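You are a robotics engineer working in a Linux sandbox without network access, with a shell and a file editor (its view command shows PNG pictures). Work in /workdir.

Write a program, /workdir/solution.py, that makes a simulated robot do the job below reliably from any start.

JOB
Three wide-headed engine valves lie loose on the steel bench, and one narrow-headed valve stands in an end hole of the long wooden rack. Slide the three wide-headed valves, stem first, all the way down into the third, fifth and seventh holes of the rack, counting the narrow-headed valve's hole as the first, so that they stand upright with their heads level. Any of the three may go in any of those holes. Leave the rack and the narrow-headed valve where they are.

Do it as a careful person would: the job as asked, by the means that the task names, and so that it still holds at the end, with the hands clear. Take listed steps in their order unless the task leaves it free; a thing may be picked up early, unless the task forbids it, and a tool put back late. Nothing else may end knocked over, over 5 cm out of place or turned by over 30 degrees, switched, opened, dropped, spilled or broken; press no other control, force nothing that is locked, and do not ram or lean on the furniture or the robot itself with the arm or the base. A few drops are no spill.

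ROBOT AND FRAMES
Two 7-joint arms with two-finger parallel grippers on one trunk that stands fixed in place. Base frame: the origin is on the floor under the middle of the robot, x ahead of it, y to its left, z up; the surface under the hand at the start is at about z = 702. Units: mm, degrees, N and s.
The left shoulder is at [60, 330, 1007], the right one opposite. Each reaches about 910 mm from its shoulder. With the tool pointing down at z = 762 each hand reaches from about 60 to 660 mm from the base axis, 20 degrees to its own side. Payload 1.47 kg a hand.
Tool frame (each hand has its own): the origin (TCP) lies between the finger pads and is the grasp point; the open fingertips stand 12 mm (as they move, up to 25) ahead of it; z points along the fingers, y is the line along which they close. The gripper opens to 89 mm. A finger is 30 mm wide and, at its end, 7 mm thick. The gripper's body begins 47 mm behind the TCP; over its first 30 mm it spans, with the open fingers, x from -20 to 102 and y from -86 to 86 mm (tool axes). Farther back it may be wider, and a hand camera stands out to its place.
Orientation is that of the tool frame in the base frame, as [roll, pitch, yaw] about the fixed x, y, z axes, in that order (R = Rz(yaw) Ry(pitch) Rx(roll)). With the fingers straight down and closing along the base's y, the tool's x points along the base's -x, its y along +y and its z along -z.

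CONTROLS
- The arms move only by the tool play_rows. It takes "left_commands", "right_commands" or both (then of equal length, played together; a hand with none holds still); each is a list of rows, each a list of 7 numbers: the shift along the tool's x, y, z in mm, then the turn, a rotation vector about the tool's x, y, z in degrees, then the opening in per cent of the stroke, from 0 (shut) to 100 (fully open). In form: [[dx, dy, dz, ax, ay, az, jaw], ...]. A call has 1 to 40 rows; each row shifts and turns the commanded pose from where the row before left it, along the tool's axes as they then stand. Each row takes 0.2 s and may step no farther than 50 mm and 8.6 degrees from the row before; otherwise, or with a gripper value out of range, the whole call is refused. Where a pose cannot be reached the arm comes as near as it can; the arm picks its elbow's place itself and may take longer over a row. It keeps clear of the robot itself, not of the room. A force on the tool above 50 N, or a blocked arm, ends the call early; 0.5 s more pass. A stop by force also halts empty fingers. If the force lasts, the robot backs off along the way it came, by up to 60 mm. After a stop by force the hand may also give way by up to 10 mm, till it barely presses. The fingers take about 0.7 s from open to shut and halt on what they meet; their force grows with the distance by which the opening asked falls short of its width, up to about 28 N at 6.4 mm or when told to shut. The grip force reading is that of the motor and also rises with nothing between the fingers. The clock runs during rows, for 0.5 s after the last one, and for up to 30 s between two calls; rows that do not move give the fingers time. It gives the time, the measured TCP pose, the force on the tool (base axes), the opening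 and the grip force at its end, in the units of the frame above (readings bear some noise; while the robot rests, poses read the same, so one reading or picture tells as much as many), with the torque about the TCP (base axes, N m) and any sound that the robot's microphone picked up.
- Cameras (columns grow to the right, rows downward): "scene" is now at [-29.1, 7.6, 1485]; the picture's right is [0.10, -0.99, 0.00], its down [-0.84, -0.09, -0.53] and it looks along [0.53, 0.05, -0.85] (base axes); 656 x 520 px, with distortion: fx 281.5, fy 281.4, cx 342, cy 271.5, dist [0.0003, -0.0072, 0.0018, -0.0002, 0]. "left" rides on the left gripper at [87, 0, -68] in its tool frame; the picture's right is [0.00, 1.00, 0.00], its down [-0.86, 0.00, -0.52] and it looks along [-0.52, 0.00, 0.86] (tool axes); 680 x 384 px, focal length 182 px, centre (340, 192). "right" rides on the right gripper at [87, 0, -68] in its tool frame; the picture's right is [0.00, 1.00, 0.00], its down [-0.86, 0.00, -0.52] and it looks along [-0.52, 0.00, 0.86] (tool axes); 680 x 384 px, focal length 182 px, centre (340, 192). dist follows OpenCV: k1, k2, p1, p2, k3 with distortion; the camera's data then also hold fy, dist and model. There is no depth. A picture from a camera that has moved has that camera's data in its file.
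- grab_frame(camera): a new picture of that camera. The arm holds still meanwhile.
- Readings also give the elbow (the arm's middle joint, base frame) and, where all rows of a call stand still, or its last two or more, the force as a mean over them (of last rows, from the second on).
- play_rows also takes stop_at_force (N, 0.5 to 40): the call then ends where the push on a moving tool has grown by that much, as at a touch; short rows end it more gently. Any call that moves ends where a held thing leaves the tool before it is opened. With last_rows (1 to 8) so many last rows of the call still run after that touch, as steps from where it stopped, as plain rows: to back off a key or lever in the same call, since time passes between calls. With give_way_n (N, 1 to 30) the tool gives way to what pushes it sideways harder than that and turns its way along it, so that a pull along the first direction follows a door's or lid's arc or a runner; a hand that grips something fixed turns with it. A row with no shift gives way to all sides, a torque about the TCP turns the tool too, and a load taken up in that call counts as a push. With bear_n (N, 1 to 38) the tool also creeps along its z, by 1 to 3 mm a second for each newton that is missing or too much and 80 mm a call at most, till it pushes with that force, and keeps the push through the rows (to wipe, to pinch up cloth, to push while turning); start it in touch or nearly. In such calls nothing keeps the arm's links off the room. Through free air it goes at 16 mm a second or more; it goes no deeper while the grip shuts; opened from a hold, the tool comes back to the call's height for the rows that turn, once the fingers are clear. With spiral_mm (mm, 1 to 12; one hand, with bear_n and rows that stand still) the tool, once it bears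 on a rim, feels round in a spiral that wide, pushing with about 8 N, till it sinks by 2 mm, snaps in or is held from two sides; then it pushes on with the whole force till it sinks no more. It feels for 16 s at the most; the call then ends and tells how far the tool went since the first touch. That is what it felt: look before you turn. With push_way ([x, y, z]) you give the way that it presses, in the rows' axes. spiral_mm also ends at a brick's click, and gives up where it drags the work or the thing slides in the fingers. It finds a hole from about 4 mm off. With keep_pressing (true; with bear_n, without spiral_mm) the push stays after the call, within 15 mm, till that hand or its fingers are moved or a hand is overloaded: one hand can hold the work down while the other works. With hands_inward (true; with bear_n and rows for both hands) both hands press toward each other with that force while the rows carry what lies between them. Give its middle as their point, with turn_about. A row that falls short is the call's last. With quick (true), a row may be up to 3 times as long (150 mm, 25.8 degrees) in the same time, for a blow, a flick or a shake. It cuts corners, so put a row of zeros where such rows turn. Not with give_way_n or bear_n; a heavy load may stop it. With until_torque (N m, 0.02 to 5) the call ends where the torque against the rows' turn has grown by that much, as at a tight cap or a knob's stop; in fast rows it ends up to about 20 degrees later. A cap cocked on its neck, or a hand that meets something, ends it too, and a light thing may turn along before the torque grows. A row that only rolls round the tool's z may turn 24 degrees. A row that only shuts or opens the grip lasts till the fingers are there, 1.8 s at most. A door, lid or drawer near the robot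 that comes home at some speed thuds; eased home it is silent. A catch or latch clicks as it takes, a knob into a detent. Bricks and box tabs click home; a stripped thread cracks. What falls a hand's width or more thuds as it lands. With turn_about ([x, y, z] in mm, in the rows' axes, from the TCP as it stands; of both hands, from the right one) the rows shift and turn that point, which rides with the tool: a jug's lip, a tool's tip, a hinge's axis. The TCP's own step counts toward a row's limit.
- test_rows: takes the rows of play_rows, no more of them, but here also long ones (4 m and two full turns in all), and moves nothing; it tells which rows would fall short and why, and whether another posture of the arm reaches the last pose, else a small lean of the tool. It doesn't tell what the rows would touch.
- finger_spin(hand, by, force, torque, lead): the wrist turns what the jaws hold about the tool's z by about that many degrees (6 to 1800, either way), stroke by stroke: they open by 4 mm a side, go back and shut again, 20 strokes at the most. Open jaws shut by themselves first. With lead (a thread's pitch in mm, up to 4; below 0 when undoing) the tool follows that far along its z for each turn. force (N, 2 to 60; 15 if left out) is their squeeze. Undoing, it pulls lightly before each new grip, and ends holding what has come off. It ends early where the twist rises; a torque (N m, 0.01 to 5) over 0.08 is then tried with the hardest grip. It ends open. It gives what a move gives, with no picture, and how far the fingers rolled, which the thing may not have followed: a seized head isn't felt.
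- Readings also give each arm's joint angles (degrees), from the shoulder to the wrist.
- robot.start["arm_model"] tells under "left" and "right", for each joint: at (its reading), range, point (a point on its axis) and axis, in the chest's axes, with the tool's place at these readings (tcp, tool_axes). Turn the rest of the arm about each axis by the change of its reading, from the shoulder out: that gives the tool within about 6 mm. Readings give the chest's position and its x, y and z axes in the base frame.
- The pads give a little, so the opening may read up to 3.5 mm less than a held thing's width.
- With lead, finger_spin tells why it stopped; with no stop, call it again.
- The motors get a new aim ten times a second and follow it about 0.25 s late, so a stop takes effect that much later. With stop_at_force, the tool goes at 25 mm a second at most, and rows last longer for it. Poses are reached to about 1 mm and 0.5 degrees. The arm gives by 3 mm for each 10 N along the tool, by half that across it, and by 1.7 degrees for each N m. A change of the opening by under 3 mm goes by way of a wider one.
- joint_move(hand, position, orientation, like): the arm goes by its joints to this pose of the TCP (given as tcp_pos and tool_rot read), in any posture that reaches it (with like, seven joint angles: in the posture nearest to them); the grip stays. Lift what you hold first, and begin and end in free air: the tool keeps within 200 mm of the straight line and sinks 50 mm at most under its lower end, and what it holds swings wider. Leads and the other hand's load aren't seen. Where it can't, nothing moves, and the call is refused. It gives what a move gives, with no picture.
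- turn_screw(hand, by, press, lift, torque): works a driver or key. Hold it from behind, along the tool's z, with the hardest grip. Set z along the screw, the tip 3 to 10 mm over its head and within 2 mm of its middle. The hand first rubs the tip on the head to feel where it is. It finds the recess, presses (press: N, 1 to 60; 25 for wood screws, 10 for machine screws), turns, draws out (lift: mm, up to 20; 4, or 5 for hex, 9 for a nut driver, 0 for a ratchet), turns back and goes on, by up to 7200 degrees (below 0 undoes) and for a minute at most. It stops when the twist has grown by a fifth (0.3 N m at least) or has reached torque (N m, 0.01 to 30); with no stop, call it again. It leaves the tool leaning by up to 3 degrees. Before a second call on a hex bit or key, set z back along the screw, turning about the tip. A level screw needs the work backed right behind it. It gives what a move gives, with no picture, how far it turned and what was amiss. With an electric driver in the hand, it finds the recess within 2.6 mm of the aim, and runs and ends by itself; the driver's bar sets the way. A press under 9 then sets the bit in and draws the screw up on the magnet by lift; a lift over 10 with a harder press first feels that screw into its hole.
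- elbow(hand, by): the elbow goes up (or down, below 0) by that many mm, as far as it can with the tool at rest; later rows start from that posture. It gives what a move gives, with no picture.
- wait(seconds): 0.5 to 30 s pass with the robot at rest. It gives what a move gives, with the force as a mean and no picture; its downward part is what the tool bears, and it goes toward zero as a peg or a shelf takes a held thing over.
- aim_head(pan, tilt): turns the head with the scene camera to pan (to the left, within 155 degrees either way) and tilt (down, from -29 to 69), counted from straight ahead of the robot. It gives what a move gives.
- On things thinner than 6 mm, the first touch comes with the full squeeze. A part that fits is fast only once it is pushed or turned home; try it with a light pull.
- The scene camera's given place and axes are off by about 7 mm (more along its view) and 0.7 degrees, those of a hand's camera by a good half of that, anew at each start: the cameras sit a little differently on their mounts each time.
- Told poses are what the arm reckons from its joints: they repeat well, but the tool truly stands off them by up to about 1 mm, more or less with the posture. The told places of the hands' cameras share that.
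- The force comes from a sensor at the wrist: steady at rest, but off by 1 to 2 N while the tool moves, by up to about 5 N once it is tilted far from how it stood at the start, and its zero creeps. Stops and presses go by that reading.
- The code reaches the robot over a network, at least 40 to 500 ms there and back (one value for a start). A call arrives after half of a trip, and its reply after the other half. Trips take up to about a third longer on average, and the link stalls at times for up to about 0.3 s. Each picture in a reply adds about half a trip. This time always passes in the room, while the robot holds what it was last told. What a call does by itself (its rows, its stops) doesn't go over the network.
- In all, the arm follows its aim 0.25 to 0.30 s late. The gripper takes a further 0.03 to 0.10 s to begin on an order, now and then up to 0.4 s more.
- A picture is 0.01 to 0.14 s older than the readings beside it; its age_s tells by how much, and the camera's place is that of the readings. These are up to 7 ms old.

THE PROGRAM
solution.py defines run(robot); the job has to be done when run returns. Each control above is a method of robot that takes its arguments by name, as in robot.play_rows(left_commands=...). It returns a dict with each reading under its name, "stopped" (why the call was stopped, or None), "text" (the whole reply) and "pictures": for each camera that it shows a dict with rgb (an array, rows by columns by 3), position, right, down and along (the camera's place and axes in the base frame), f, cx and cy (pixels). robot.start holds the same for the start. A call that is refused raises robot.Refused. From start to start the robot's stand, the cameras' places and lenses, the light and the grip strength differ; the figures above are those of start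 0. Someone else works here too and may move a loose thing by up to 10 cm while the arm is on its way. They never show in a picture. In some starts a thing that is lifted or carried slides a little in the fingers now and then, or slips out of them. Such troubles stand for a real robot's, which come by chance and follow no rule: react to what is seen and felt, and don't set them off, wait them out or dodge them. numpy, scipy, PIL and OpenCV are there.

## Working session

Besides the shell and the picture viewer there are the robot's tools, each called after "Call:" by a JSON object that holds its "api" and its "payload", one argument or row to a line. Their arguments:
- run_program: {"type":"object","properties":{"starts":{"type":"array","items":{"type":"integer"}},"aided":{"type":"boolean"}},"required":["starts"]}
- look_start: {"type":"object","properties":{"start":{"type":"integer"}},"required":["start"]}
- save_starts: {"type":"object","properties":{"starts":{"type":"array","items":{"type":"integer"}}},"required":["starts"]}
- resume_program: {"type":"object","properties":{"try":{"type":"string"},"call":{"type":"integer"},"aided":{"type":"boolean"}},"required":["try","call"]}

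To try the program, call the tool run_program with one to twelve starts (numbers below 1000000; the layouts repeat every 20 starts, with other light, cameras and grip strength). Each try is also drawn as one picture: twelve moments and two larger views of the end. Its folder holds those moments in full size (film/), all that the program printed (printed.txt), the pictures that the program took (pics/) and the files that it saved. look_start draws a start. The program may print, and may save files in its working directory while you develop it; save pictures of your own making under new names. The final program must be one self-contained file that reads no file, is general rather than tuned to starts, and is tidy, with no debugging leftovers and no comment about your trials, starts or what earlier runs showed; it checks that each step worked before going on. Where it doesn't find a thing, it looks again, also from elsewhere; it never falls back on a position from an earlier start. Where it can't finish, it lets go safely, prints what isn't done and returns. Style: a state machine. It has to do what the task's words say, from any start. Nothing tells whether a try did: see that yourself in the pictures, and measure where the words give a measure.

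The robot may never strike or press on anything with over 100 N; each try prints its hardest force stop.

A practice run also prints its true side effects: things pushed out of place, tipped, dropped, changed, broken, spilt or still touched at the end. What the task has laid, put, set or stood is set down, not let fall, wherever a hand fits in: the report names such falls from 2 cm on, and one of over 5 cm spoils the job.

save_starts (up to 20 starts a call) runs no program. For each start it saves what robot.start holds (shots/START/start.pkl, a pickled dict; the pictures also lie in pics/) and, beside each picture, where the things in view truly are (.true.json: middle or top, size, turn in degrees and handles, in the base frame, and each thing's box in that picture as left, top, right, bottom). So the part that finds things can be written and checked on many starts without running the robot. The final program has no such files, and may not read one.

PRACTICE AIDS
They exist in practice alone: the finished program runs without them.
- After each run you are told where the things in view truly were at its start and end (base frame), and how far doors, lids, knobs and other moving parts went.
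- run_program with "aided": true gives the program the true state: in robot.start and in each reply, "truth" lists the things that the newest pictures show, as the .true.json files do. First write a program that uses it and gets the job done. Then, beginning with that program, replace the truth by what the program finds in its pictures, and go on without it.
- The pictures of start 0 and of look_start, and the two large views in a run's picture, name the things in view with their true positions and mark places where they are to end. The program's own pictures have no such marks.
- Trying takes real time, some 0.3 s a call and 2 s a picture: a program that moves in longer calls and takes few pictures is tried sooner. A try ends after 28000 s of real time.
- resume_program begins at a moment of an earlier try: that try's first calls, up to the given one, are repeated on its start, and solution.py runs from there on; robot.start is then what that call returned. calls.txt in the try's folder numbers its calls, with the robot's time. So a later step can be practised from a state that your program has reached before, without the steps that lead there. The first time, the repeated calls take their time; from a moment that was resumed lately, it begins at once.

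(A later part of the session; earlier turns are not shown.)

```bash
cd /workdir/dev; ls; wc -l src/*; cat build.sh
```

```text
base.py
brief.py
build.sh
drops.py
e1.py
e2.py
e3.py
e4.py
e5.py
ed.py
held.pkl
kin.py
lib.py
loose.pkl
mk_held.py
mk_set.py
mont.py
slips.py
src
story.py
t_face.py
t_held.py
t_hole.py
t_inhole.py
t_kin.py
t_kin2.py
t_kin3.py
t_loose.py
t_lying.py
t_mc.py
t_rack.py
t_rel.py
t_stand.py
tail_dev.py
v_close.py
v_fit.py
v_guess.py
v_held.py
v_lying.py
v_rack.py
v_tip.py
v_wide.py
x_drop.py
x_drop2.py
x_drop3.py
x_drop4.py
x_map.py
x_push.py
x_release.py
  206 src/10_head.py
  165 src/20_view.py
  109 src/30_rack.py
  177 src/40_lying.py
  154 src/50_upright.py
  140 src/60_arm.py
  227 src/70_plan.py
  426 src/80_job.py
 1604 total
#!/bin/bash
cd /workdir/dev
if [ "$1" = final ]; then cat src/*.py > ../solution.py; else cat src/*.py tail_dev.py $2 > ../solution.py; fi
python3 -m py_compile ../solution.py && rm -rf ../__pycache__ && wc -l ../solution.py
```

```bash
cd /workdir/dev; cat src/10_head.py src/20_view.py src/30_rack.py
```

```text
"""Stand three loose inlet valves in holes 3, 5 and 7 of a wooden rack.

A hand grips a lying valve by the stem, just under the head, turns it upright
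close over the bench and carries it with the head above level fingers. The
hand's camera then shows head, tip and hole in one picture, by which the tip is
steered into the hole. Units: mm, degrees, N; places are in the base frame.
"""
from dataclasses import dataclass, replace
from enum import Enum, auto
from functools import cached_property
from itertools import islice, product

import cv2
import numpy as np
from scipy.ndimage import map_coordinates
from scipy.optimize import least_squares
from scipy.spatial.transform import Rotation

# The parts.
BENCH_Z = 702.0
RACK_SIZE = np.array([385.0, 60.0, 50.0])
HOLE_COUNT, HOLE_PITCH, HOLE_DEPTH, HOLE_RADIUS = 8, 48.0, 42.0, 4.5
WANTED_HOLES = (3, 5, 7)
VALVE_LENGTH, STEM_RADIUS, HEAD_RADIUS = 131.0, 3.5, 20.0
FACE_RADIUS, NARROW_FACE_RADIUS = 19.0, 16.0
LYING_HEIGHT, LYING_TILT = 11.8, 82.7  # Of its middle, and of its stem from straight down.
GRIP_AT = 36.0  # From the face: clear of the neck, and near the valve's centre of mass.
UP = np.array([0.0, 0.0, 1.0])


# ---------------------------------------------------------------- geometry

def unit(vector):
    vector = np.asarray(vector, float)
    return vector / np.linalg.norm(vector, axis=-1, keepdims=True)


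def direction(heading, tilt=90.0):
    """Unit vector that leans from straight down by `tilt` toward `heading`."""
    heading, tilt = np.radians(heading), np.radians(tilt)
    return np.array([np.sin(tilt) * np.cos(heading), np.sin(tilt) * np.sin(heading),
                     -np.cos(tilt)])


def hold_axes(heading, pitch=0.0, roll=0.0):
    """Tool axes for a stem that points toward `heading`, with the camera on the head's side.
    At pitch 0 the fingers point down, at 90 they are level and the camera is on top."""
    x, z = -direction(heading, 90 - pitch), direction(heading + 180, pitch)
    return np.column_stack([x, np.cross(z, x), z]) @ turn([roll, 0, 0])


def heading_of(vector):
    return np.degrees(np.arctan2(vector[1], vector[0]))


def wrapped(angle):
    return (angle + 180.0) % 360.0 - 180.0


def turn(rotation_vector):
    return Rotation.from_rotvec(rotation_vector, degrees=True).as_matrix()


def turn_of(matrix):
    return Rotation.from_matrix(matrix).as_rotvec(degrees=True)


def square_to(axis):
    """Two unit vectors square to `axis` and to each other."""
    first = unit(np.cross(axis, UP if abs(axis[2]) < 0.9 else [1.0, 0.0, 0.0]))
    return first, np.cross(axis, first)


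def circle(centre, axis, radius, count):
    first, second = square_to(axis)
    angles = np.linspace(0, 2 * np.pi, count, endpoint=False)[:, None]
    return centre + radius * (np.cos(angles) * first + np.sin(angles) * second)


@dataclass
class Pose:
    """A frame: its origin, and its axes as columns."""
    origin: np.ndarray
    axes: np.ndarray

    def to_base(self, points):
        return np.asarray(points) @ self.axes.T + self.origin

    def to_local(self, points):
        return (np.asarray(points) - self.origin) @ self.axes

    def shifted(self, shift):
        return Pose(self.origin + shift, self.axes)

    def is_near(self, other, distance, angle):
        return (np.linalg.norm(self.origin - other.origin) < distance
                and np.linalg.norm(turn_of(self.axes.T @ other.axes)) < angle)


@dataclass(eq=False)
class Valve:
    """A valve, by the middle of its face and the direction of its stem."""
    face: np.ndarray
    axis: np.ndarray

    @classmethod
    def about(cls, middle, heading, tilt):
        axis = direction(heading, tilt)
        return cls(middle - axis * VALVE_LENGTH / 2, axis)

    @classmethod
    def lying(cls, middle, heading, bench):
        """A valve that touches the bench with its tip and the rim of its head."""
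        return cls.about(np.append(middle[:2], bench + LYING_HEIGHT), heading, LYING_TILT)

    def at(self, distance):
        return self.face + np.multiply.outer(distance, self.axis)

    @property
    def tip(self):
        return self.at(VALVE_LENGTH)

    @property
    def middle(self):
        return self.at(VALVE_LENGTH / 2)

    @property
    def heading(self):
        return heading_of(self.axis)

    @property
    def tilt(self):
        return np.degrees(np.arccos(np.clip(-self.axis[2], -1, 1)))

    @property
    def lies_on_bench(self):
        return self.face[2] < BENCH_Z + 2 * HEAD_RADIUS

    @property
    def frame(self):
        return Pose(self.face, hold_axes(self.heading, 90 - self.tilt))

    def is_near(self, other, distance, angle):
        return (np.linalg.norm(self.middle - other.middle) < distance
                and self.axis @ other.axis > np.cos(np.radians(angle)))

    def to_base(self, pose):
        return Valve(pose.to_base(self.face), pose.axes @ self.axis)

    def to_local(self, pose):
        return Valve(pose.to_local(self.face), self.axis @ pose.axes)

    def surface(self):
        """Points spread over the valve."""
        return np.vstack([circle(self.at(1.5), self.axis, HEAD_RADIUS, 12),
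                          self.at(np.linspace(10, VALVE_LENGTH, 16))])

    def distance(self, points):
        """Distance of points from the valve, taken as a disc and a rod."""
        offset = points - self.face
        along = offset @ self.axis
        radial = np.linalg.norm(offset - along[..., None] * self.axis, axis=-1)
        gaps = [np.hypot(np.maximum(np.maximum(-along, along - length), 0),
                         np.maximum(radial - radius, 0))
                for length, radius in ((5, HEAD_RADIUS), (12, 11), (VALVE_LENGTH, STEM_RADIUS))]
        return np.min(gaps, axis=0)


@dataclass
class Rack:
    """The rack; `heading` is the direction in which its holes are counted."""
    x: float
    y: float
    heading: float
    bench: float = BENCH_Z

    @property
    def pose(self):
        return Pose(np.array([self.x, self.y, self.bench + RACK_SIZE[2] / 2]),
                    turn(UP * self.heading))

    @property
    def top(self):
        return self.bench + RACK_SIZE[2]

    @property
    def front(self):
        """Level direction from the rack toward the robot's side of it."""
        side = direction(self.heading + 90)
        return side if side[0] < 0 else -side

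    def hole(self, number):
        """The middle of a hole's mouth."""
        along = (number - (HOLE_COUNT + 1) / 2) * HOLE_PITCH
        return self.pose.to_base([along, 0, RACK_SIZE[2] / 2])

    def seated(self, number):
        """A valve that stands all the way down in a hole."""
        return Valve(self.hole(number) + UP * (VALVE_LENGTH - HOLE_DEPTH), -UP)

    def corners(self):
        return self.pose.to_base(np.array(list(product((-0.5, 0.5), repeat=3))) * RACK_SIZE)

    def distance(self, points):
        outside = np.abs(self.pose.to_local(points)) - RACK_SIZE / 2
        return np.linalg.norm(np.maximum(outside, 0), axis=-1) + np.minimum(outside.max(-1), 0)


# ---------------------------------------------------------------- pictures

EDGE_BINS = 18
CROSS = cv2.getStructuringElement(cv2.MORPH_CROSS, (3, 3))


class View:
    """A picture with its camera. `mount` corrects the camera's told place: a shift
    and a turn in its own axes. `opening` is that of the fingers in a hand's picture."""

    def __init__(self, picture, mount=np.zeros(6), opening=None):
        self.rgb = picture["rgb"].astype(np.float32)
        self.grey = self.rgb.mean(axis=2)
        axes = np.column_stack([picture["right"], picture["down"], picture["along"]])
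        self.told = Pose(np.array(picture["position"], float),
                         Rotation.from_matrix(axes).as_matrix())
        self.focal = np.array([picture["f"], picture.get("fy", picture["f"])], float)
        self.centre = np.array([picture["cx"], picture["cy"]], float)
        self.distortion = np.array(picture.get("dist", np.zeros(5)), float)
        self.set_mount(mount)
        self.clear = self.clear_of_hand(opening)
        self.wood = self.wood_colour()

    def set_mount(self, mount):
        self.pose = Pose(self.told.to_base(mount[:3]), self.told.axes @ turn(mount[3:]))

    def clear_of_hand(self, opening):
        """1 where the picture isn't covered by the hand that carries the camera."""
        clear = np.ones(self.grey.shape, np.uint8)
        if opening is not None:
            gap, tip = opening * 0.85, 203 + opening * 0.2
            finger = np.array([(gap - 6, tip), (gap + 22, tip), (gap * 1.2 + 42, 265),
                               (gap * 1.1 + 80, 300), (gap * 1.1 + 175, 330), (gap * 1.1 + 190, 400),
                               (0, 400), (0, 330), (gap * 1.2 - 12, 330)])
            for side in (-1, 1):
                outline = finger * (side, 1) + (self.centre[0], 0)
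                cv2.fillPoly(clear, [outline.astype(np.int32)], 0)
        return clear

    @cached_property
    def wooden(self):
        return (self.wood > 0.4 * self.grey + 5).astype(np.float32)

    def wood_colour(self):
        """Red over blue, with the picture's grey as zero."""
        red, blue = self.rgb[..., 0], self.rgb[..., 2]
        lit = (self.grey > 60) & (self.grey < 235) & (np.abs(red - blue) < 0.3 * self.grey)
        cast = np.median(red[lit] / blue[lit]) if lit.any() else 1.0
        return red - cast * blue

    @cached_property
    def shade(self):
        """Brightness on a scale on which equal contrasts make equal steps."""
        return blurred(np.log(self.grey + 20), 0.7)

    @cached_property
    def edges(self):
        """For each direction of the normal, how plainly each pixel lies on an edge."""
        slope = slope_of(self.shade)
        return np.array([cv2.dilate(np.abs(edge_strength(slope, heading, 0.045)), CROSS)
                         for heading in np.arange(EDGE_BINS) * 180 / EDGE_BINS])

    @cached_property
    def smooth(self):
        strong = np.linalg.norm(slope_of(self.shade), axis=-1) > 0.055
        return cv2.dilate(strong.astype(np.uint8), CROSS) == 0

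    @cached_property
    def bare(self):
        """1 where the picture is smooth and about as bright as most of it: bare bench."""
        usual = np.median(self.shade[self.smooth & (self.clear > 0)])
        return (self.smooth & (self.shade > usual - 0.4)).astype(np.float32)

    def edge_evidence(self, pixels, normals):
        """From 0 to 1: an edge with that normal is there; 0.3 where the hand hides it."""
        bins = np.round(np.arctan2(normals[:, 1], normals[:, 0]) / np.pi * EDGE_BINS)
        columns, rows = np.moveaxis(np.round(pixels).astype(int), -1, 0)
        height, width = self.grey.shape
        found = self.edges[bins.astype(int) % EDGE_BINS,
                           rows.clip(0, height - 1), columns.clip(0, width - 1)]
        return np.where(self.shows(pixels), found, 0.3)

    def project(self, points):
        local = self.pose.to_local(points)
        flat = local[..., :2] / np.maximum(local[..., 2:], 1.0)
        if self.distortion.any():
            k1, k2, p1, p2, k3 = self.distortion
            x, y = flat[..., 0], flat[..., 1]
            r2 = np.minimum(x * x + y * y, 3.0)
            radial = 1 + r2 * (k1 + r2 * (k2 + r2 * k3))
            flat = np.stack([x * radial + 2 * p1 * x * y + p2 * (r2 + 2 * x * x),
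                             y * radial + 2 * p2 * x * y + p1 * (r2 + 2 * y * y)], axis=-1)
        return flat * self.focal + self.centre

    def at_height(self, pixel, height):
        """Where a pixel's line of sight meets a level (for a hand's camera)."""
        ray = self.pose.axes @ np.append((np.asarray(pixel) - self.centre) / self.focal, 1)
        return self.pose.origin + ray * (height - self.pose.origin[2]) / ray[2]

    def shows(self, pixels):
        return sample(self.clear, pixels, order=0, mode="constant") > 0

    def top_view(self, image, low, high, height, cell):
        """An image as seen from above on a level; its rows run along x. Also gives
        which cells are in sight, and their places."""
        xs, ys = (np.arange(low[i], high[i], cell) for i in (0, 1))
        places = np.stack(np.meshgrid(xs, ys, [height], indexing="ij"), axis=-1)[:, :, 0]
        pixels = self.project(places)
        return sample(image, pixels), self.shows(pixels), places


def sample(image, pixels, order=1, mode="nearest"):
    pixels = np.asarray(pixels, float)
    flat = pixels.reshape(-1, 2)
    values = map_coordinates(image, [flat[:, 1], flat[:, 0]], order=order, mode=mode)
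    return values.reshape(pixels.shape[:-1])


def blurred(image, sigma):
    return cv2.GaussianBlur(image, (0, 0), sigma)


def square_grid(count, cell):
    """Offsets of the cells of a square that reaches `count` cells from its middle."""
    steps = np.arange(-count, count + 1) * cell
    return np.stack(np.meshgrid(steps, steps, indexing="ij"), axis=-1)


def slope_of(image):
    return np.stack(np.gradient(image)[::-1], axis=-1)


def edge_strength(slope, heading, full):
    """From -1 to 1: how plainly an image falls or rises toward `heading`, and only so."""
    across = slope @ direction(heading)[:2]
    along = slope @ direction(heading + 90)[:2]
    strength = np.clip((np.abs(across) - 1.5 * np.abs(along)) / full * 1.3 - 0.3, 0, 1)
    return (np.sign(across) * strength).astype(np.float32)


def normals_of(tangents):
    return unit(np.stack([tangents[..., 1], -tangents[..., 0]], axis=-1) + 1e-9)


def outward(ring):
    """Outward normals of a closed convex line of pixels."""
    normals = normals_of(np.roll(ring, -1, axis=0) - np.roll(ring, 1, axis=0))
    return normals * np.sign(np.sum(normals * (ring - ring.mean(axis=0))))


def steepest_rise(image, pixels, normals, reach):
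    """Along each normal: the pixel where the image rises most steeply, and how steeply."""
    steps = np.arange(-reach, reach + 0.01, 0.25)
    lines = pixels[:, None] + steps[:, None] * normals[:, None]
    rise = (sample(image, lines + 0.75 * normals[:, None])
            - sample(image, lines - 0.75 * normals[:, None]))
    peak = rise.argmax(axis=1)
    strength = rise.max(axis=1)
    near = np.abs(steps - steps[peak][:, None]) <= 2
    weight = np.maximum(rise - 0.6 * strength[:, None], 0) * near + 1e-9
    offset = (weight * steps).sum(axis=1) / weight.sum(axis=1)
    inside = (peak > 0) & (peak < len(steps) - 1)
    return pixels + offset[:, None] * normals, strength * inside


# ---------------------------------------------------------------- finding the rack

SEARCH_LOW, SEARCH_HIGH = np.array([270.0, -620.0]), np.array([900.0, 620.0])


def spot_rack(view, bench):
    """Rough place of a wood-coloured bar of the rack's size, or None."""
    cell = 5.0
    top, seen, places = view.top_view(view.wooden, SEARCH_LOW, SEARCH_HIGH, bench + 35, cell)
    top = np.where(seen, top, 0.3).astype(np.float32)
    offsets = square_grid(48, cell)
    best, rack = 0.55, None
    for heading in range(0, 180, 3):
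        along = np.abs(offsets @ direction(heading)[:2]) - RACK_SIZE[0] / 2
        across = np.abs(offsets @ direction(heading + 90)[:2]) - RACK_SIZE[1] / 2
        gap = np.maximum(along, across)
        inside, around = gap < 0, (gap > 15) & (gap < 45)
        kernel = (inside / inside.sum() - around / around.sum()).astype(np.float32)
        score = cv2.filter2D(top, -1, kernel, borderType=cv2.BORDER_CONSTANT)
        peak = np.unravel_index(score.argmax(), score.shape)
        if score[peak] > best:
            best, rack = score[peak], Rack(*places[peak][:2], heading, bench)
    return rack


def rack_outline(view, rack):
    """Points of the rack's outline in its own frame, and their normals in the picture."""
    half = RACK_SIZE / 2
    eye = rack.pose.to_local(view.pose.origin)
    points, normals = [], []
    for axis, signs in product(range(3), product((-1, 1), repeat=2)):
        others = [i for i in range(3) if i != axis]
        facing = np.array(signs) * eye[others] > half[others]
        if facing[0] == facing[1]:
            continue
        line = np.zeros((int(RACK_SIZE[axis] / (8 if axis == 0 else 3)), 3))
        line[:, others] = np.array(signs) * half[others]
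        line[:, axis] = np.linspace(4 - half[axis], half[axis] - 4, len(line))
        pixels = view.project(rack.pose.to_base(line))
        normal = normals_of(pixels[-1] - pixels[0])
        normal *= np.sign(normal @ (pixels.mean(axis=0) - view.project(rack.pose.origin)))
        points.append(line)
        normals.append(np.tile(normal, (len(line), 1)))
    return np.vstack(points), np.vstack(normals)


def rack_edges(view, rack, reach):
    """Where the wood ends near the rack's outline: own points, pixels and normals."""
    points, normals = rack_outline(view, rack)
    pixels = view.project(rack.pose.to_base(points))
    wood = blurred(view.wood, 0.7)
    found, strength = steepest_rise(-wood, pixels, normals, reach)
    inner, outer = sample(wood, found - 3 * normals), sample(wood, found + 3 * normals)
    inner_grey = sample(view.grey, found - 3 * normals)
    good = (view.shows(found + 3 * normals) & view.shows(found - 3 * normals)
            & (inner > 0.35 * inner_grey + 4) & (outer < 0.35 * inner) & (strength > 0.2 * inner))
    return points[good], found[good], normals[good]


def fit_rack(views, rack, ends, mount=None):
    """Fit the rack to its outline in the views, which must show so many of its ends. Given
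    a mount, that of their camera and the bench's height are fitted as well. Returns the
    rack and the mount, or None."""
    values = np.array([rack.x, rack.y, rack.heading])
    expected, spread = values, np.array([30.0, 30.0, 10.0])
    if mount is not None:
        values = np.concatenate([values, [rack.bench], mount])
        expected = np.concatenate([expected, [BENCH_Z], np.zeros(6)])
        spread = np.concatenate([spread, [1.0], [2.5] * 3, [0.2] * 3])

    def model(values):
        if mount is None:
            return Rack(*values, rack.bench)
        for view in views:
            view.set_mount(values[4:])
        return Rack(*values[:4])

    def misses(values, edges):
        pose = model(values).pose
        return np.concatenate([np.sum((view.project(pose.to_base(points)) - found) * normals, 1)
                               for view, (points, found, normals) in zip(views, edges)])

    def costs(values, edges, scale):
        miss = misses(values, edges)
        robust = np.sign(miss) * scale * np.sqrt(np.log1p((miss / scale) ** 2))
        return np.concatenate([robust, (values - expected) / spread])

    for reach in (14, 7, 3, 3):
        edges = [rack_edges(view, model(values), reach) for view in views]
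        if sum(len(points) for points, _, _ in edges) < 30:
            return None
        values = least_squares(costs, values, args=(edges, reach / 5)).x
    close = np.abs(misses(values, edges)) < 1.2
    points = np.vstack([points for points, _, _ in edges])[close]
    ends_seen = sum(np.sum(side * points[:, 0] > RACK_SIZE[0] / 2 - 1) >= 8 for side in (-1, 1))
    if close.sum() < 35 * len(views) or ends_seen < ends or close.mean() < 0.7:
        return None
    return model(values), values[4:]


def rack_shadow(view, rack, margin):
    """1 where the rack covers the picture, widened or narrowed by `margin` pixels."""
    covered = np.zeros(view.grey.shape, np.uint8)
    corners = np.clip(view.project(rack.corners()), -3000, 3000).astype(np.int32)
    cv2.fillConvexPoly(covered, cv2.convexHull(corners), 1)
    change = cv2.dilate if margin > 0 else cv2.erode
    return change(covered, np.ones((2 * abs(margin) + 1,) * 2, np.uint8))
```

```bash
cd /workdir/dev; cat src/40_lying.py src/50_upright.py src/60_arm.py
```

```text
# ---------------------------------------------------------------- finding lying valves

HEAD_PROFILE = ((0, 19), (1, 20), (2.5, 20), (5, 14.5), (8, 9.5), (12, 6.3))
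# Heights of the middle and tilts of a valve that the rack bears: from one with its tip on the
# bench, to one with its head over the edge.
RACK_RESTS = ((36.0, 60.0), (44.0, 68.0), (52.5, 75.0), (61.8, LYING_TILT), (53.5, 90.0))
PLAIN, DOUBTFUL = 0.76, 0.55  # Scores of a match.
WORKING_RANGE = 450.0  # From the rack's middle.


def valve_outline(view, valve):
    """Points of a valve's outline and their normals in the picture: of the head, and of
    either side of the stem."""
    rings = np.vstack([circle(valve.at(s), valve.axis, r, 24) for s, r in HEAD_PROFILE])
    pixels = view.project(rings).astype(np.float32)
    hull = cv2.convexHull(pixels, returnPoints=False)[:, 0]
    hull = np.append(hull, hull[0])
    way = np.append(0, np.cumsum(np.linalg.norm(np.diff(pixels[hull], axis=0), axis=1)))
    marks = np.linspace(0, way[-1], 32, endpoint=False)
    head = np.column_stack([np.interp(marks, way, column) for column in rings[hull].T])
    head_normals = outward(view.project(head))
    sideways = unit(np.cross(valve.axis, valve.middle - view.pose.origin))
    stem_way = unit(view.project(valve.tip) - view.project(valve.face))
    off_stem = (np.abs((head - valve.face) @ sideways) > 7) | (head_normals @ stem_way < 0)
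    stem = valve.at(np.linspace(30, VALVE_LENGTH - 2, 18))
    stem_normals = np.tile(normals_of(stem_way), (len(stem), 1))
    return [(head[off_stem], head_normals[off_stem]),
            (stem + STEM_RADIUS * sideways, stem_normals),
            (stem - STEM_RADIUS * sideways, stem_normals)]


def match_lying(view, valve, way, alongs, acrosses, turns):
    """The best of the valve's copies that are turned and shifted along and across `way`,
    with its score from 0 to 1."""
    middle = valve.middle
    along, across, swing = (grid.ravel() for grid in np.meshgrid(alongs, acrosses, turns))
    shifts = np.outer(along, way) + np.outer(across, np.cross(UP, way))
    swings = turn(np.outer(swing, UP))
    parts = [(view.project((points - middle) @ swings.transpose(0, 2, 1)
                           + (middle + shifts)[:, None]), normals)
             for points, normals in valve_outline(view, valve)]
    head, left, right = (view.edge_evidence(*part).mean(axis=1) for part in parts)
    rim, normals = parts[0]
    inside = rim + (rim.mean(axis=1, keepdims=True) - rim) * 0.35
    darker = sample(view.shade, rim + 3 * normals, 0) - sample(view.shade, inside, 0)
    head = 0.6 * head + 0.4 * np.clip(darker / 0.12, 0, 1).mean(axis=1)
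    head *= 1 - sample(view.wooden, inside, 0).mean(axis=1)
    scores = np.sqrt(head * (left + right) / 2)
    best = scores > scores.max() - 0.015
    best &= np.linalg.norm(shifts - shifts[scores.argmax()], axis=1) < 6
    return scores.max(), Valve.about(middle + shifts[best].mean(axis=0),
                                     valve.heading + swing[best].mean(), valve.tilt)


def bare_around(view, valve, on_rack):
    """Share of the ground on either side of the stem that is bare bench."""
    sides = np.outer([-22, -14, 14, 22], direction(valve.heading + 90))
    pixels = view.project(valve.at(np.linspace(40, VALVE_LENGTH + 5, 16))[:, None] + sides)
    in_sight = view.shows(pixels) & (sample(on_rack, pixels, 0) == 0)
    return np.where(in_sight, sample(view.bare, pixels, 0), 0.7).mean()


def same_stem(one, other):
    """Whether two matches lie on one line and overlap."""
    offset = (other.at(np.linspace(0, VALVE_LENGTH, 14)) - one.middle)[:, :2]
    return np.sum((np.abs(offset @ direction(one.heading)[:2]) < VALVE_LENGTH / 2)
                  & (np.abs(offset @ direction(one.heading + 90)[:2]) < 8)) >= 4


def same_in_view(view, one, other):
    """Whether two matches show on one line and overlap in the picture."""
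    level = [Valve.about((face + tip) / 2, heading_of(tip - face), 90) for face, tip in
             ([view.at_height(view.project(end), BENCH_Z) for end in (valve.face, valve.tip)]
              for valve in (one, other))]
    return same_stem(*level)


def spot_stems(view, image, where, bare, middle, reach):
    """Middles and headings of thin straight things in an image, `where` it is 1 and mostly
    `bare`. They are sought on the level of `middle`, that far round it."""
    cell = 1.5
    top, seen, places = view.top_view(image, middle - reach, middle + reach, middle[2], cell)
    pixels = view.project(places)
    seen &= sample(where, pixels, 0) > 0
    slope = slope_of(blurred(top, 0.8))[..., ::-1] * seen[..., None]
    offsets = square_grid(28, cell)
    headings = np.arange(0, 180, 4)
    scores = []
    for heading in headings:
        bar = ((np.abs(offsets @ direction(heading)[:2]) < 40)
               & (np.abs(offsets @ direction(heading + 90)[:2]) < 6)).astype(np.float32)
        strength = edge_strength(slope, heading + 90, 0.05)
        rising, falling = (cv2.filter2D(np.maximum(sign * strength, 0), -1, bar / bar.sum())
                           for sign in (-1, 1))
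        scores.append(np.minimum(rising, falling))
    bare = cv2.blur(np.where(seen, sample(bare, pixels, 0), 0.7), (41, 41))
    best, scores = np.argmax(scores, axis=0), np.max(scores, axis=0) * bare ** 2
    stems = []
    while len(stems) < 10 and scores.max() > 0.03:
        peak = np.unravel_index(scores.argmax(), scores.shape)
        heading = headings[best[peak]]
        stems.append((places[peak], heading))
        offset = places - places[peak]
        scores[(np.abs(offset @ direction(heading)) < 70)
               & (np.abs(offset @ direction(heading + 90)) < 12)] = 0
    return stems


def valve_in_line(view, place, way, height, tilt):
    """A valve of that height and tilt whose stem shows on the line from `place` along `way`."""
    normal = np.cross(way, place - view.pose.origin)
    heading = min(heading_of(way) + np.arange(-60, 61),
                  key=lambda heading: abs(direction(heading, tilt) @ normal))
    return Valve.about(view.at_height(view.project(place - 15 * way), height), heading, tilt)


def unrest(valve, rack):
    """By how far a valve sinks into the rack, or hovers over what should bear either end."""
    rim = rack.distance(circle(valve.at(1.5), valve.axis, HEAD_RADIUS, 24))
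    stem = rack.distance(valve.at(np.arange(GRIP_AT - 20, VALVE_LENGTH + 1, 5))) - STEM_RADIUS
    sunk = -min(rim.min(), stem.min())
    if valve.lies_on_bench:
        return sunk
    under_head = rack.distance(valve.frame.to_base([0, 0, HEAD_RADIUS]))
    return max(sunk, min(under_head, stem[:4].min()),
               min(stem[5:].min(), valve.tip[2] - STEM_RADIUS - rack.bench))


def guess_lying(view, rack, on_rack):
    """Valves that may show as the stems in a picture, each with its way along the stem."""
    below = np.append(view.pose.origin[:2], rack.bench + 8)
    stems = spot_stems(view, view.shade, 1 - on_rack, view.bare, below,
                       view.pose.origin[2] - rack.bench + 60)
    stems += spot_stems(view, view.wooden, rack_shadow(view, rack, -2), view.wooden,
                        rack.pose.origin + UP * (RACK_SIZE[2] / 2 + 8), RACK_SIZE[0] / 2)[:5]
    rests = ((LYING_HEIGHT, LYING_TILT), *RACK_RESTS)
    for (place, heading), sign, (height, tilt) in product(stems, (-1, 1), rests):
        way = sign * direction(heading)
        valve = valve_in_line(view, place, way, rack.bench + height, tilt)
        if (np.linalg.norm(place - rack.pose.origin) < WORKING_RANGE
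                and (valve.lies_on_bench or rack.distance(valve.face) < 60)):
            yield valve, way


def find_lying(view, rack, expected=None):
    """Scores and places of valves that lie on the bench or on the rack in a hand's picture,
    the plainest first. `expected` is one that is known to lie about there."""
    on_rack = rack_shadow(view, rack, 1)
    guesses = [(expected, direction(expected.heading), 10)] if expected else []
    guesses += [(valve, way, 45) for valve, way in guess_lying(view, rack, on_rack)]
    matches = []
    for guess, way, reach in guesses:
        _, valve = match_lying(view, guess, way, np.arange(-reach, reach + 1, 2.0),
                               np.arange(-4, 5, 2.0), np.arange(-6, 7, 2.0))
        score, valve = match_lying(view, valve, way, np.arange(-5, 6, 1.0),
                                   np.arange(-3, 3.1, 0.75), np.arange(-3, 3.1, 1.0))
        score += 0.05 * (guess is expected) - 0.4 * (1 - bare_around(view, valve, on_rack))
        score -= 0.03 * max(unrest(valve, rack) - 3, 0)
        if score > DOUBTFUL:
            matches.append((score, valve))
    found = []
    for score, valve in sorted(matches, key=lambda match: -match[0]):
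        if not any(same_in_view(view, valve, other) for _, other in found):
            found.append((score, valve))
    return found


def agreed(matches):
    """The valves for which the matches from one or more pictures add up to plain evidence."""
    valves = []
    for _, valve in sorted(matches, key=lambda match: -match[0]):
        evidence = sum(score - DOUBTFUL for score, other in matches if valve.is_near(other, 12, 8))
        if evidence > PLAIN - DOUBTFUL and not any(same_stem(valve, known) for known in valves):
            valves.append(valve)
    return valves


# ---------------------------------------------------------------- finding upright valves

GLINT_AT, GLINT_RADIUS = 126.5, 2.9  # Where the groove near the tip catches the light.
FAINT_FACE = 0.38  # The least score, or share of its edge, by which a face counts as seen.
STEM_PIXELS = 4.1  # Half the width of a held valve's stem in the picture, near its tip.


def grid_of(*ranges):
    return np.array(list(product(*ranges)))


def box_of(reach, step):
    """Offsets that fill a box which reaches that far along each axis."""
    return step * grid_of(*(range(-count, count + 1) for count in np.int32(np.divide(reach, step))))


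def match_face(view, valve, shifts):
    """The shifted copy of a valve whose smooth dark face fits best, with its score up to 1."""
    ring = circle(valve.face, valve.axis, FACE_RADIUS, 40)
    normals = outward(view.project(ring))
    pixels = view.project(ring + shifts[:, None])
    outer, inner, deeper = (sample(view.shade, pixels + by * normals) for by in (1.5, -1.5, -4.5))
    rise = outer - inner - np.abs(inner - deeper)
    scores = np.clip(rise / 0.2, -0.1, 1).mean(axis=1) + 0.05 * rise.mean(axis=1)
    return scores.max(), Valve(valve.face + shifts[scores.argmax()], valve.axis)


def find_glint(view, valve):
    """The bright spot near a held valve's tip, moved onto the stem's middle line, or None."""
    window = np.round(view.project(valve.at(GLINT_AT))) + grid_of(range(-3, 4), range(-50, 40))
    around = np.array([(-2.5, 0), (2.5, 0), (-2, -2), (2, -2), (0, -3), (0, -6)])
    contrast = sample(view.grey, window) - sample(view.grey, window[:, None] + around).max(axis=1)
    if contrast.max() < 0.15 * np.median(view.grey):
        return None
    spot = window[contrast.argmax()] + grid_of(range(-2, 3), range(-2, 2))
    brightness = sample(view.grey, spot)
    weight = np.maximum(brightness - (brightness.max() + brightness.min()) / 2, 0)
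    glint = weight @ spot / weight.sum()
    stem = glint - np.outer(range(3, 9), (0, 1))
    middles = []
    for side in (-1, 1):
        edge, strength = steepest_rise(view.rgb[..., 0], stem + (STEM_PIXELS * side, 0),
                                       np.tile((side, 0), (len(stem), 1)), 2.5)
        if np.median(strength) > 7:
            middles.append(np.median(edge[:, 0]) - STEM_PIXELS * side)
    return np.array([np.mean(middles or glint[0]), glint[1]])


def fit_valve(view, valve, end_misses):
    """Fit a valve to the edge of its face and to what `end_misses` knows of its other end.
    None if the picture doesn't bear it out."""
    first, second = square_to(valve.axis)
    spokes = circle(np.zeros(3), valve.axis, FACE_RADIUS, 48)

    def model(values):
        return Valve(valve.face + values[:3],
                     unit(valve.axis + (values[3] * first + values[4] * second) / VALVE_LENGTH))

    def ring(values):
        fitted = model(values)
        square = unit(spokes - np.outer(spokes @ fitted.axis, fitted.axis))
        return view.project(fitted.face + FACE_RADIUS * square)

    def costs(values, found, normals, weights):
        miss = np.sum((ring(values) - found) * normals, axis=1)
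        robust = np.sign(miss) * 0.5 * np.sqrt(np.log1p((miss / 0.5) ** 2))
        return np.concatenate([robust * weights, end_misses(model(values))])

    values = np.zeros(5)
    for reach in (4, 2.5, 2):
        normals = outward(ring(values))
        found, strength = steepest_rise(view.grey, ring(values), normals, reach)
        strength -= np.ptp(sample(view.grey, [found - by * normals for by in (2, 3, 4)]), axis=0)
        weights = np.sqrt(np.clip(strength / (0.1 * np.median(view.grey)) - 0.3, 0, 1))
        values = least_squares(costs, values, args=(found, normals, weights)).x
    close = np.abs(np.sum((ring(values) - found) * normals, axis=1)) < 0.8
    return model(values) if np.mean(close & (weights > 0.4)) > FAINT_FACE else None


def find_held(view, tool, guess):
    """The upright valve between the fingers, which may have slid from `guess`, or None."""
    glint = find_glint(view, guess)
    if glint is None:
        return None

    def glint_misses(valve):
        toward = view.pose.origin - valve.face
        toward = unit(toward - (toward @ valve.axis) * valve.axis)
        return 4 * (view.project(valve.at(GLINT_AT) + GLINT_RADIUS * toward) - glint)

    valve = guess
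    for reach, step in (((22, 3, 18), 1.5), ((3, 1.5, 3), 0.75)):
        swung = [Valve(valve.face, turn(tool.axes[:, 1] * angle) @ valve.axis)
                 for angle in range(-25, 26)]
        valve = min(swung, key=lambda valve: abs(glint_misses(valve)[1]))
        score, valve = match_face(view, valve, box_of(reach, step) @ tool.axes.T)
    return fit_valve(view, valve, glint_misses) if score > FAINT_FACE else None


def find_in_hole(view, guess, mouth):
    """The valve whose stem enters the hole at `mouth`, measured by its face; or None."""
    valve = guess
    for reach, step in (((12, 12, 21), 1.5), ((5, 5, 7), 1.0)):
        valve = Valve(valve.face, unit(mouth - valve.face))
        score, valve = match_face(view, valve, box_of(reach, step))
    if score < FAINT_FACE:
        return None
    return fit_valve(view, valve, lambda valve: np.cross(mouth - valve.face, valve.axis))


def find_hole(view, guess, held):
    """The dark mouth of the hole nearest to `guess`, or None. Hand and held valve may hide
    a part of it, so its edge counts only where it borders on wood."""
    places = guess + box_of((14, 14, 0), 0.5)
    spokes = circle(np.zeros(3), UP, 1.0, 32)
    red = view.rgb[..., 0]
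    core, rim = (np.log(sample(red, view.project(places[:, None] + radius * spokes)) + 15)
                 for radius in (2.5, 6.5))
    contrast = np.percentile(rim, 25, axis=1) - (core.mean(axis=1) + core.min(axis=1)) / 2
    if contrast.max() < 0.5:
        return None
    centre = places[contrast.argmax()]
    stem = view.project(held.at(VALVE_LENGTH - np.arange(2, 60, 2.0)))
    for reach in (3.5, 2.5, 2):
        pixels = view.project(centre + HOLE_RADIUS * spokes)
        normals = outward(pixels)
        found, strength = steepest_rise(red, pixels, normals, reach)
        plain = ((np.linalg.norm(found[:, None] - stem, axis=2).min(axis=1) > STEM_PIXELS + 1.5)
                 & (sample(view.wooden, found + 2 * normals) > 0.9)
                 & (strength > 0.2 * sample(red, found + 2 * normals)))
        if plain.mean() < 0.3:
            return None
        misses = [np.linalg.norm(view.at_height(pixel, guess[2]) - centre) - HOLE_RADIUS
                  for pixel in found[plain]]
        terms = np.vstack([spokes[plain] + UP, UP])  # The last row keeps the radius as it is.
        step = np.linalg.lstsq(terms, [*misses, 0], rcond=None)[0]
        centre = centre + step * (1, 1, 0)
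    return centre


def face_over(view, rack, number, radius=FACE_RADIUS):
    """From 0 to 1: a smooth dark disc is where the face of a valve seated in that hole
    would be."""
    face = rack.seated(number).face
    spokes = circle(np.zeros(3), UP, radius + 0.5, 32)
    if view.shows(view.project(face + 1.3 * spokes)).mean() < 0.9:
        return 0.0
    faces = face + grid_of(np.arange(-9, 9.1, 1.0), np.arange(-9, 9.1, 1.0), [0])[:, None]
    rim = view.edge_evidence(view.project(faces + spokes), outward(view.project(face + spokes)))
    inside = view.project(faces + np.vstack([0.3 * spokes, 0.7 * spokes]))
    plain = sample(view.smooth * (1 - view.wooden), inside, 0)
    return np.max(rim.mean(axis=1) * plain.mean(axis=1))


# ---------------------------------------------------------------- the arms

SHOULDER = np.array([60.0, 330.0, 1007.0])
WRIST_BEHIND = 255.0
CAMERA_AT = np.array([87.0, 0.0, -68.0])
FINGERS_AHEAD = 25.0
FULL_OPENING = 89.0
TRAVEL_HEIGHT = 265.0


class Trouble(Exception):
    """A step didn't work."""


def hand_points(opening):
    """Points spread over fingers, links, body, camera and wrist, in the tool frame."""
    pad, links = opening / 2, 62 + 0.27 * opening
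    slabs = [(z, -15, 15, pad, pad + thickness) for z, thickness in
             ((FINGERS_AHEAD, 7), (17, 9), (9, 11), (0, 13), (-8, 15), (-16, 18), (-24, 23))]
    slabs += [(-30, -18, 18, pad, pad + 30), (-36, -18, 18, pad, links - 10),
              (-47, -20, 20, 0, links), (-47, 20, 102, 0, 46), (-77, -20, 102, 0, 46)]
    slabs += [(z, -45, 45, 0, links) for z in (-90, -120)]
    slabs += [(z, -50, 50, 0, 50) for z in (-160, -200, -240)]

    def spread(low, high):
        return np.linspace(low, high, int((high - low) / 11) + 2)

    half = np.vstack([grid_of(spread(x0, x1), spread(y0, y1), [z]) for z, x0, x1, y0, y1 in slabs])
    return np.vstack([half, half * (1, -1, 1)])


class Arm:
    """One arm with its gripper and camera."""

    def __init__(self, robot, side):
        self.robot, self.side = robot, side
        self.sign = 1 if side == "left" else -1
        self.reading = robot.start
        self.jaw = 100.0
        self.mount = None
        self.failures = 0  # Valves that it had to lay down again.

    @property
    def pose(self):
        turned = Rotation.from_euler("xyz", self.reading[f"{self.side}_tool_rot"], degrees=True)
        return Pose(np.array(self.reading[f"{self.side}_tcp_pos"], float), turned.as_matrix())

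    @property
    def opening(self):
        return self.reading[f"{self.side}_opening"]

    @property
    def holds(self):
        return self.jaw == 0 and self.opening > 4

    def look(self):
        picture = self.robot.grab_frame(camera=self.side)["pictures"][self.side]
        return View(picture, np.zeros(6) if self.mount is None else self.mount, self.opening)

    def rows(self, poses, steps, swing):
        """Rows that lead through the poses, toward each in steps of at most that length."""
        rows, last = [], self.pose
        for pose, step in zip(poses, np.broadcast_to(steps, len(poses))):
            shift, rotation = pose.origin - last.origin, turn_of(last.axes.T @ pose.axes)
            count = int(max(np.linalg.norm(shift) / step, np.linalg.norm(rotation) / swing)) + 1
            for done in range(count):
                axes = last.axes @ turn(rotation * done / count)
                rows.append([*(shift @ axes / count).tolist(), *(rotation / count).tolist(),
                             self.jaw])
            last = pose
        return rows

    def play(self, rows, **options):
        self.reading = self.robot.play_rows(**{f"{self.side}_commands": rows}, **options)
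        return self.reading["stopped"]

    def still_rows(self, count):
        return [[0, 0, 0, 0, 0, 0, self.jaw]] * count

    def follow(self, poses, steps=30.0, touch=None):
        """Go through the poses. With `touch`, stop at that force and tell whether it came."""
        held = self.holds
        rows = self.rows(poses, steps, 8.4) + self.still_rows(2)
        options = {"stop_at_force": touch} if touch else {}
        for first in range(0, len(rows), 40):
            stopped = self.play(rows[first:first + 40], **options)
            if held and not self.holds:
                raise Trouble("the valve slipped out of the fingers")
            if stopped and touch:
                self.play(self.still_rows(2))
                return True
            if stopped:
                raise Trouble("the arm was stopped on its way")
        if not self.pose.is_near(poses[-1], 6, 3):
            raise Trouble("the arm fell short of its aim")
        return False

    def reaches(self, poses):
        """Whether the arm can go through the poses from its present posture."""
        rows = self.rows(poses, np.inf, np.inf)
        answer = self.robot.test_rows(**{f"{self.side}_commands": rows})
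        return "fall short" not in answer["text"]

    def travel(self, pose):
        """Go to a pose high over the bench, with the elbow out: so the forearm's own roll
        can bring the fingers level."""
        wrist = wrapped(self.sign * heading_of(-pose.axes[:, 0]) - 100)
        angles = Rotation.from_matrix(pose.axes).as_euler("xyz", degrees=True)
        self.reading = self.robot.joint_move(
            hand=self.side, position=pose.origin.tolist(), orientation=angles.tolist(),
            like=[5, 45, 65, 105, -45, 75, float(np.clip(wrist, -170, 170))])
        self.play(self.still_rows(1))
        if not self.pose.is_near(pose, 8, 4):
            raise Trouble("the arm fell short of its aim")

    def rise(self, bench):
        """Go straight up to the height for travel."""
        lacking = bench + TRAVEL_HEIGHT - self.pose.origin[2]
        if lacking > 10:
            self.follow([self.pose.shifted(UP * lacking)], 40)

    def go_over(self, pose, bench):
        """Travel to high over a pose, and tell whether the arm found a way there."""
        self.rise(bench)
        try:
            self.travel(pose.shifted(UP * (bench + TRAVEL_HEIGHT - pose.origin[2])))
        except self.robot.Refused:
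            return False
        return True

    def park(self, bench):
        self.rise(bench)
        self.travel(Pose(np.array([400, self.sign * 430, bench + TRAVEL_HEIGHT + 35]),
                         hold_axes(0)))

    def grip(self, jaw, rows=2):
        self.jaw = float(jaw)
        self.play(self.still_rows(rows))
```

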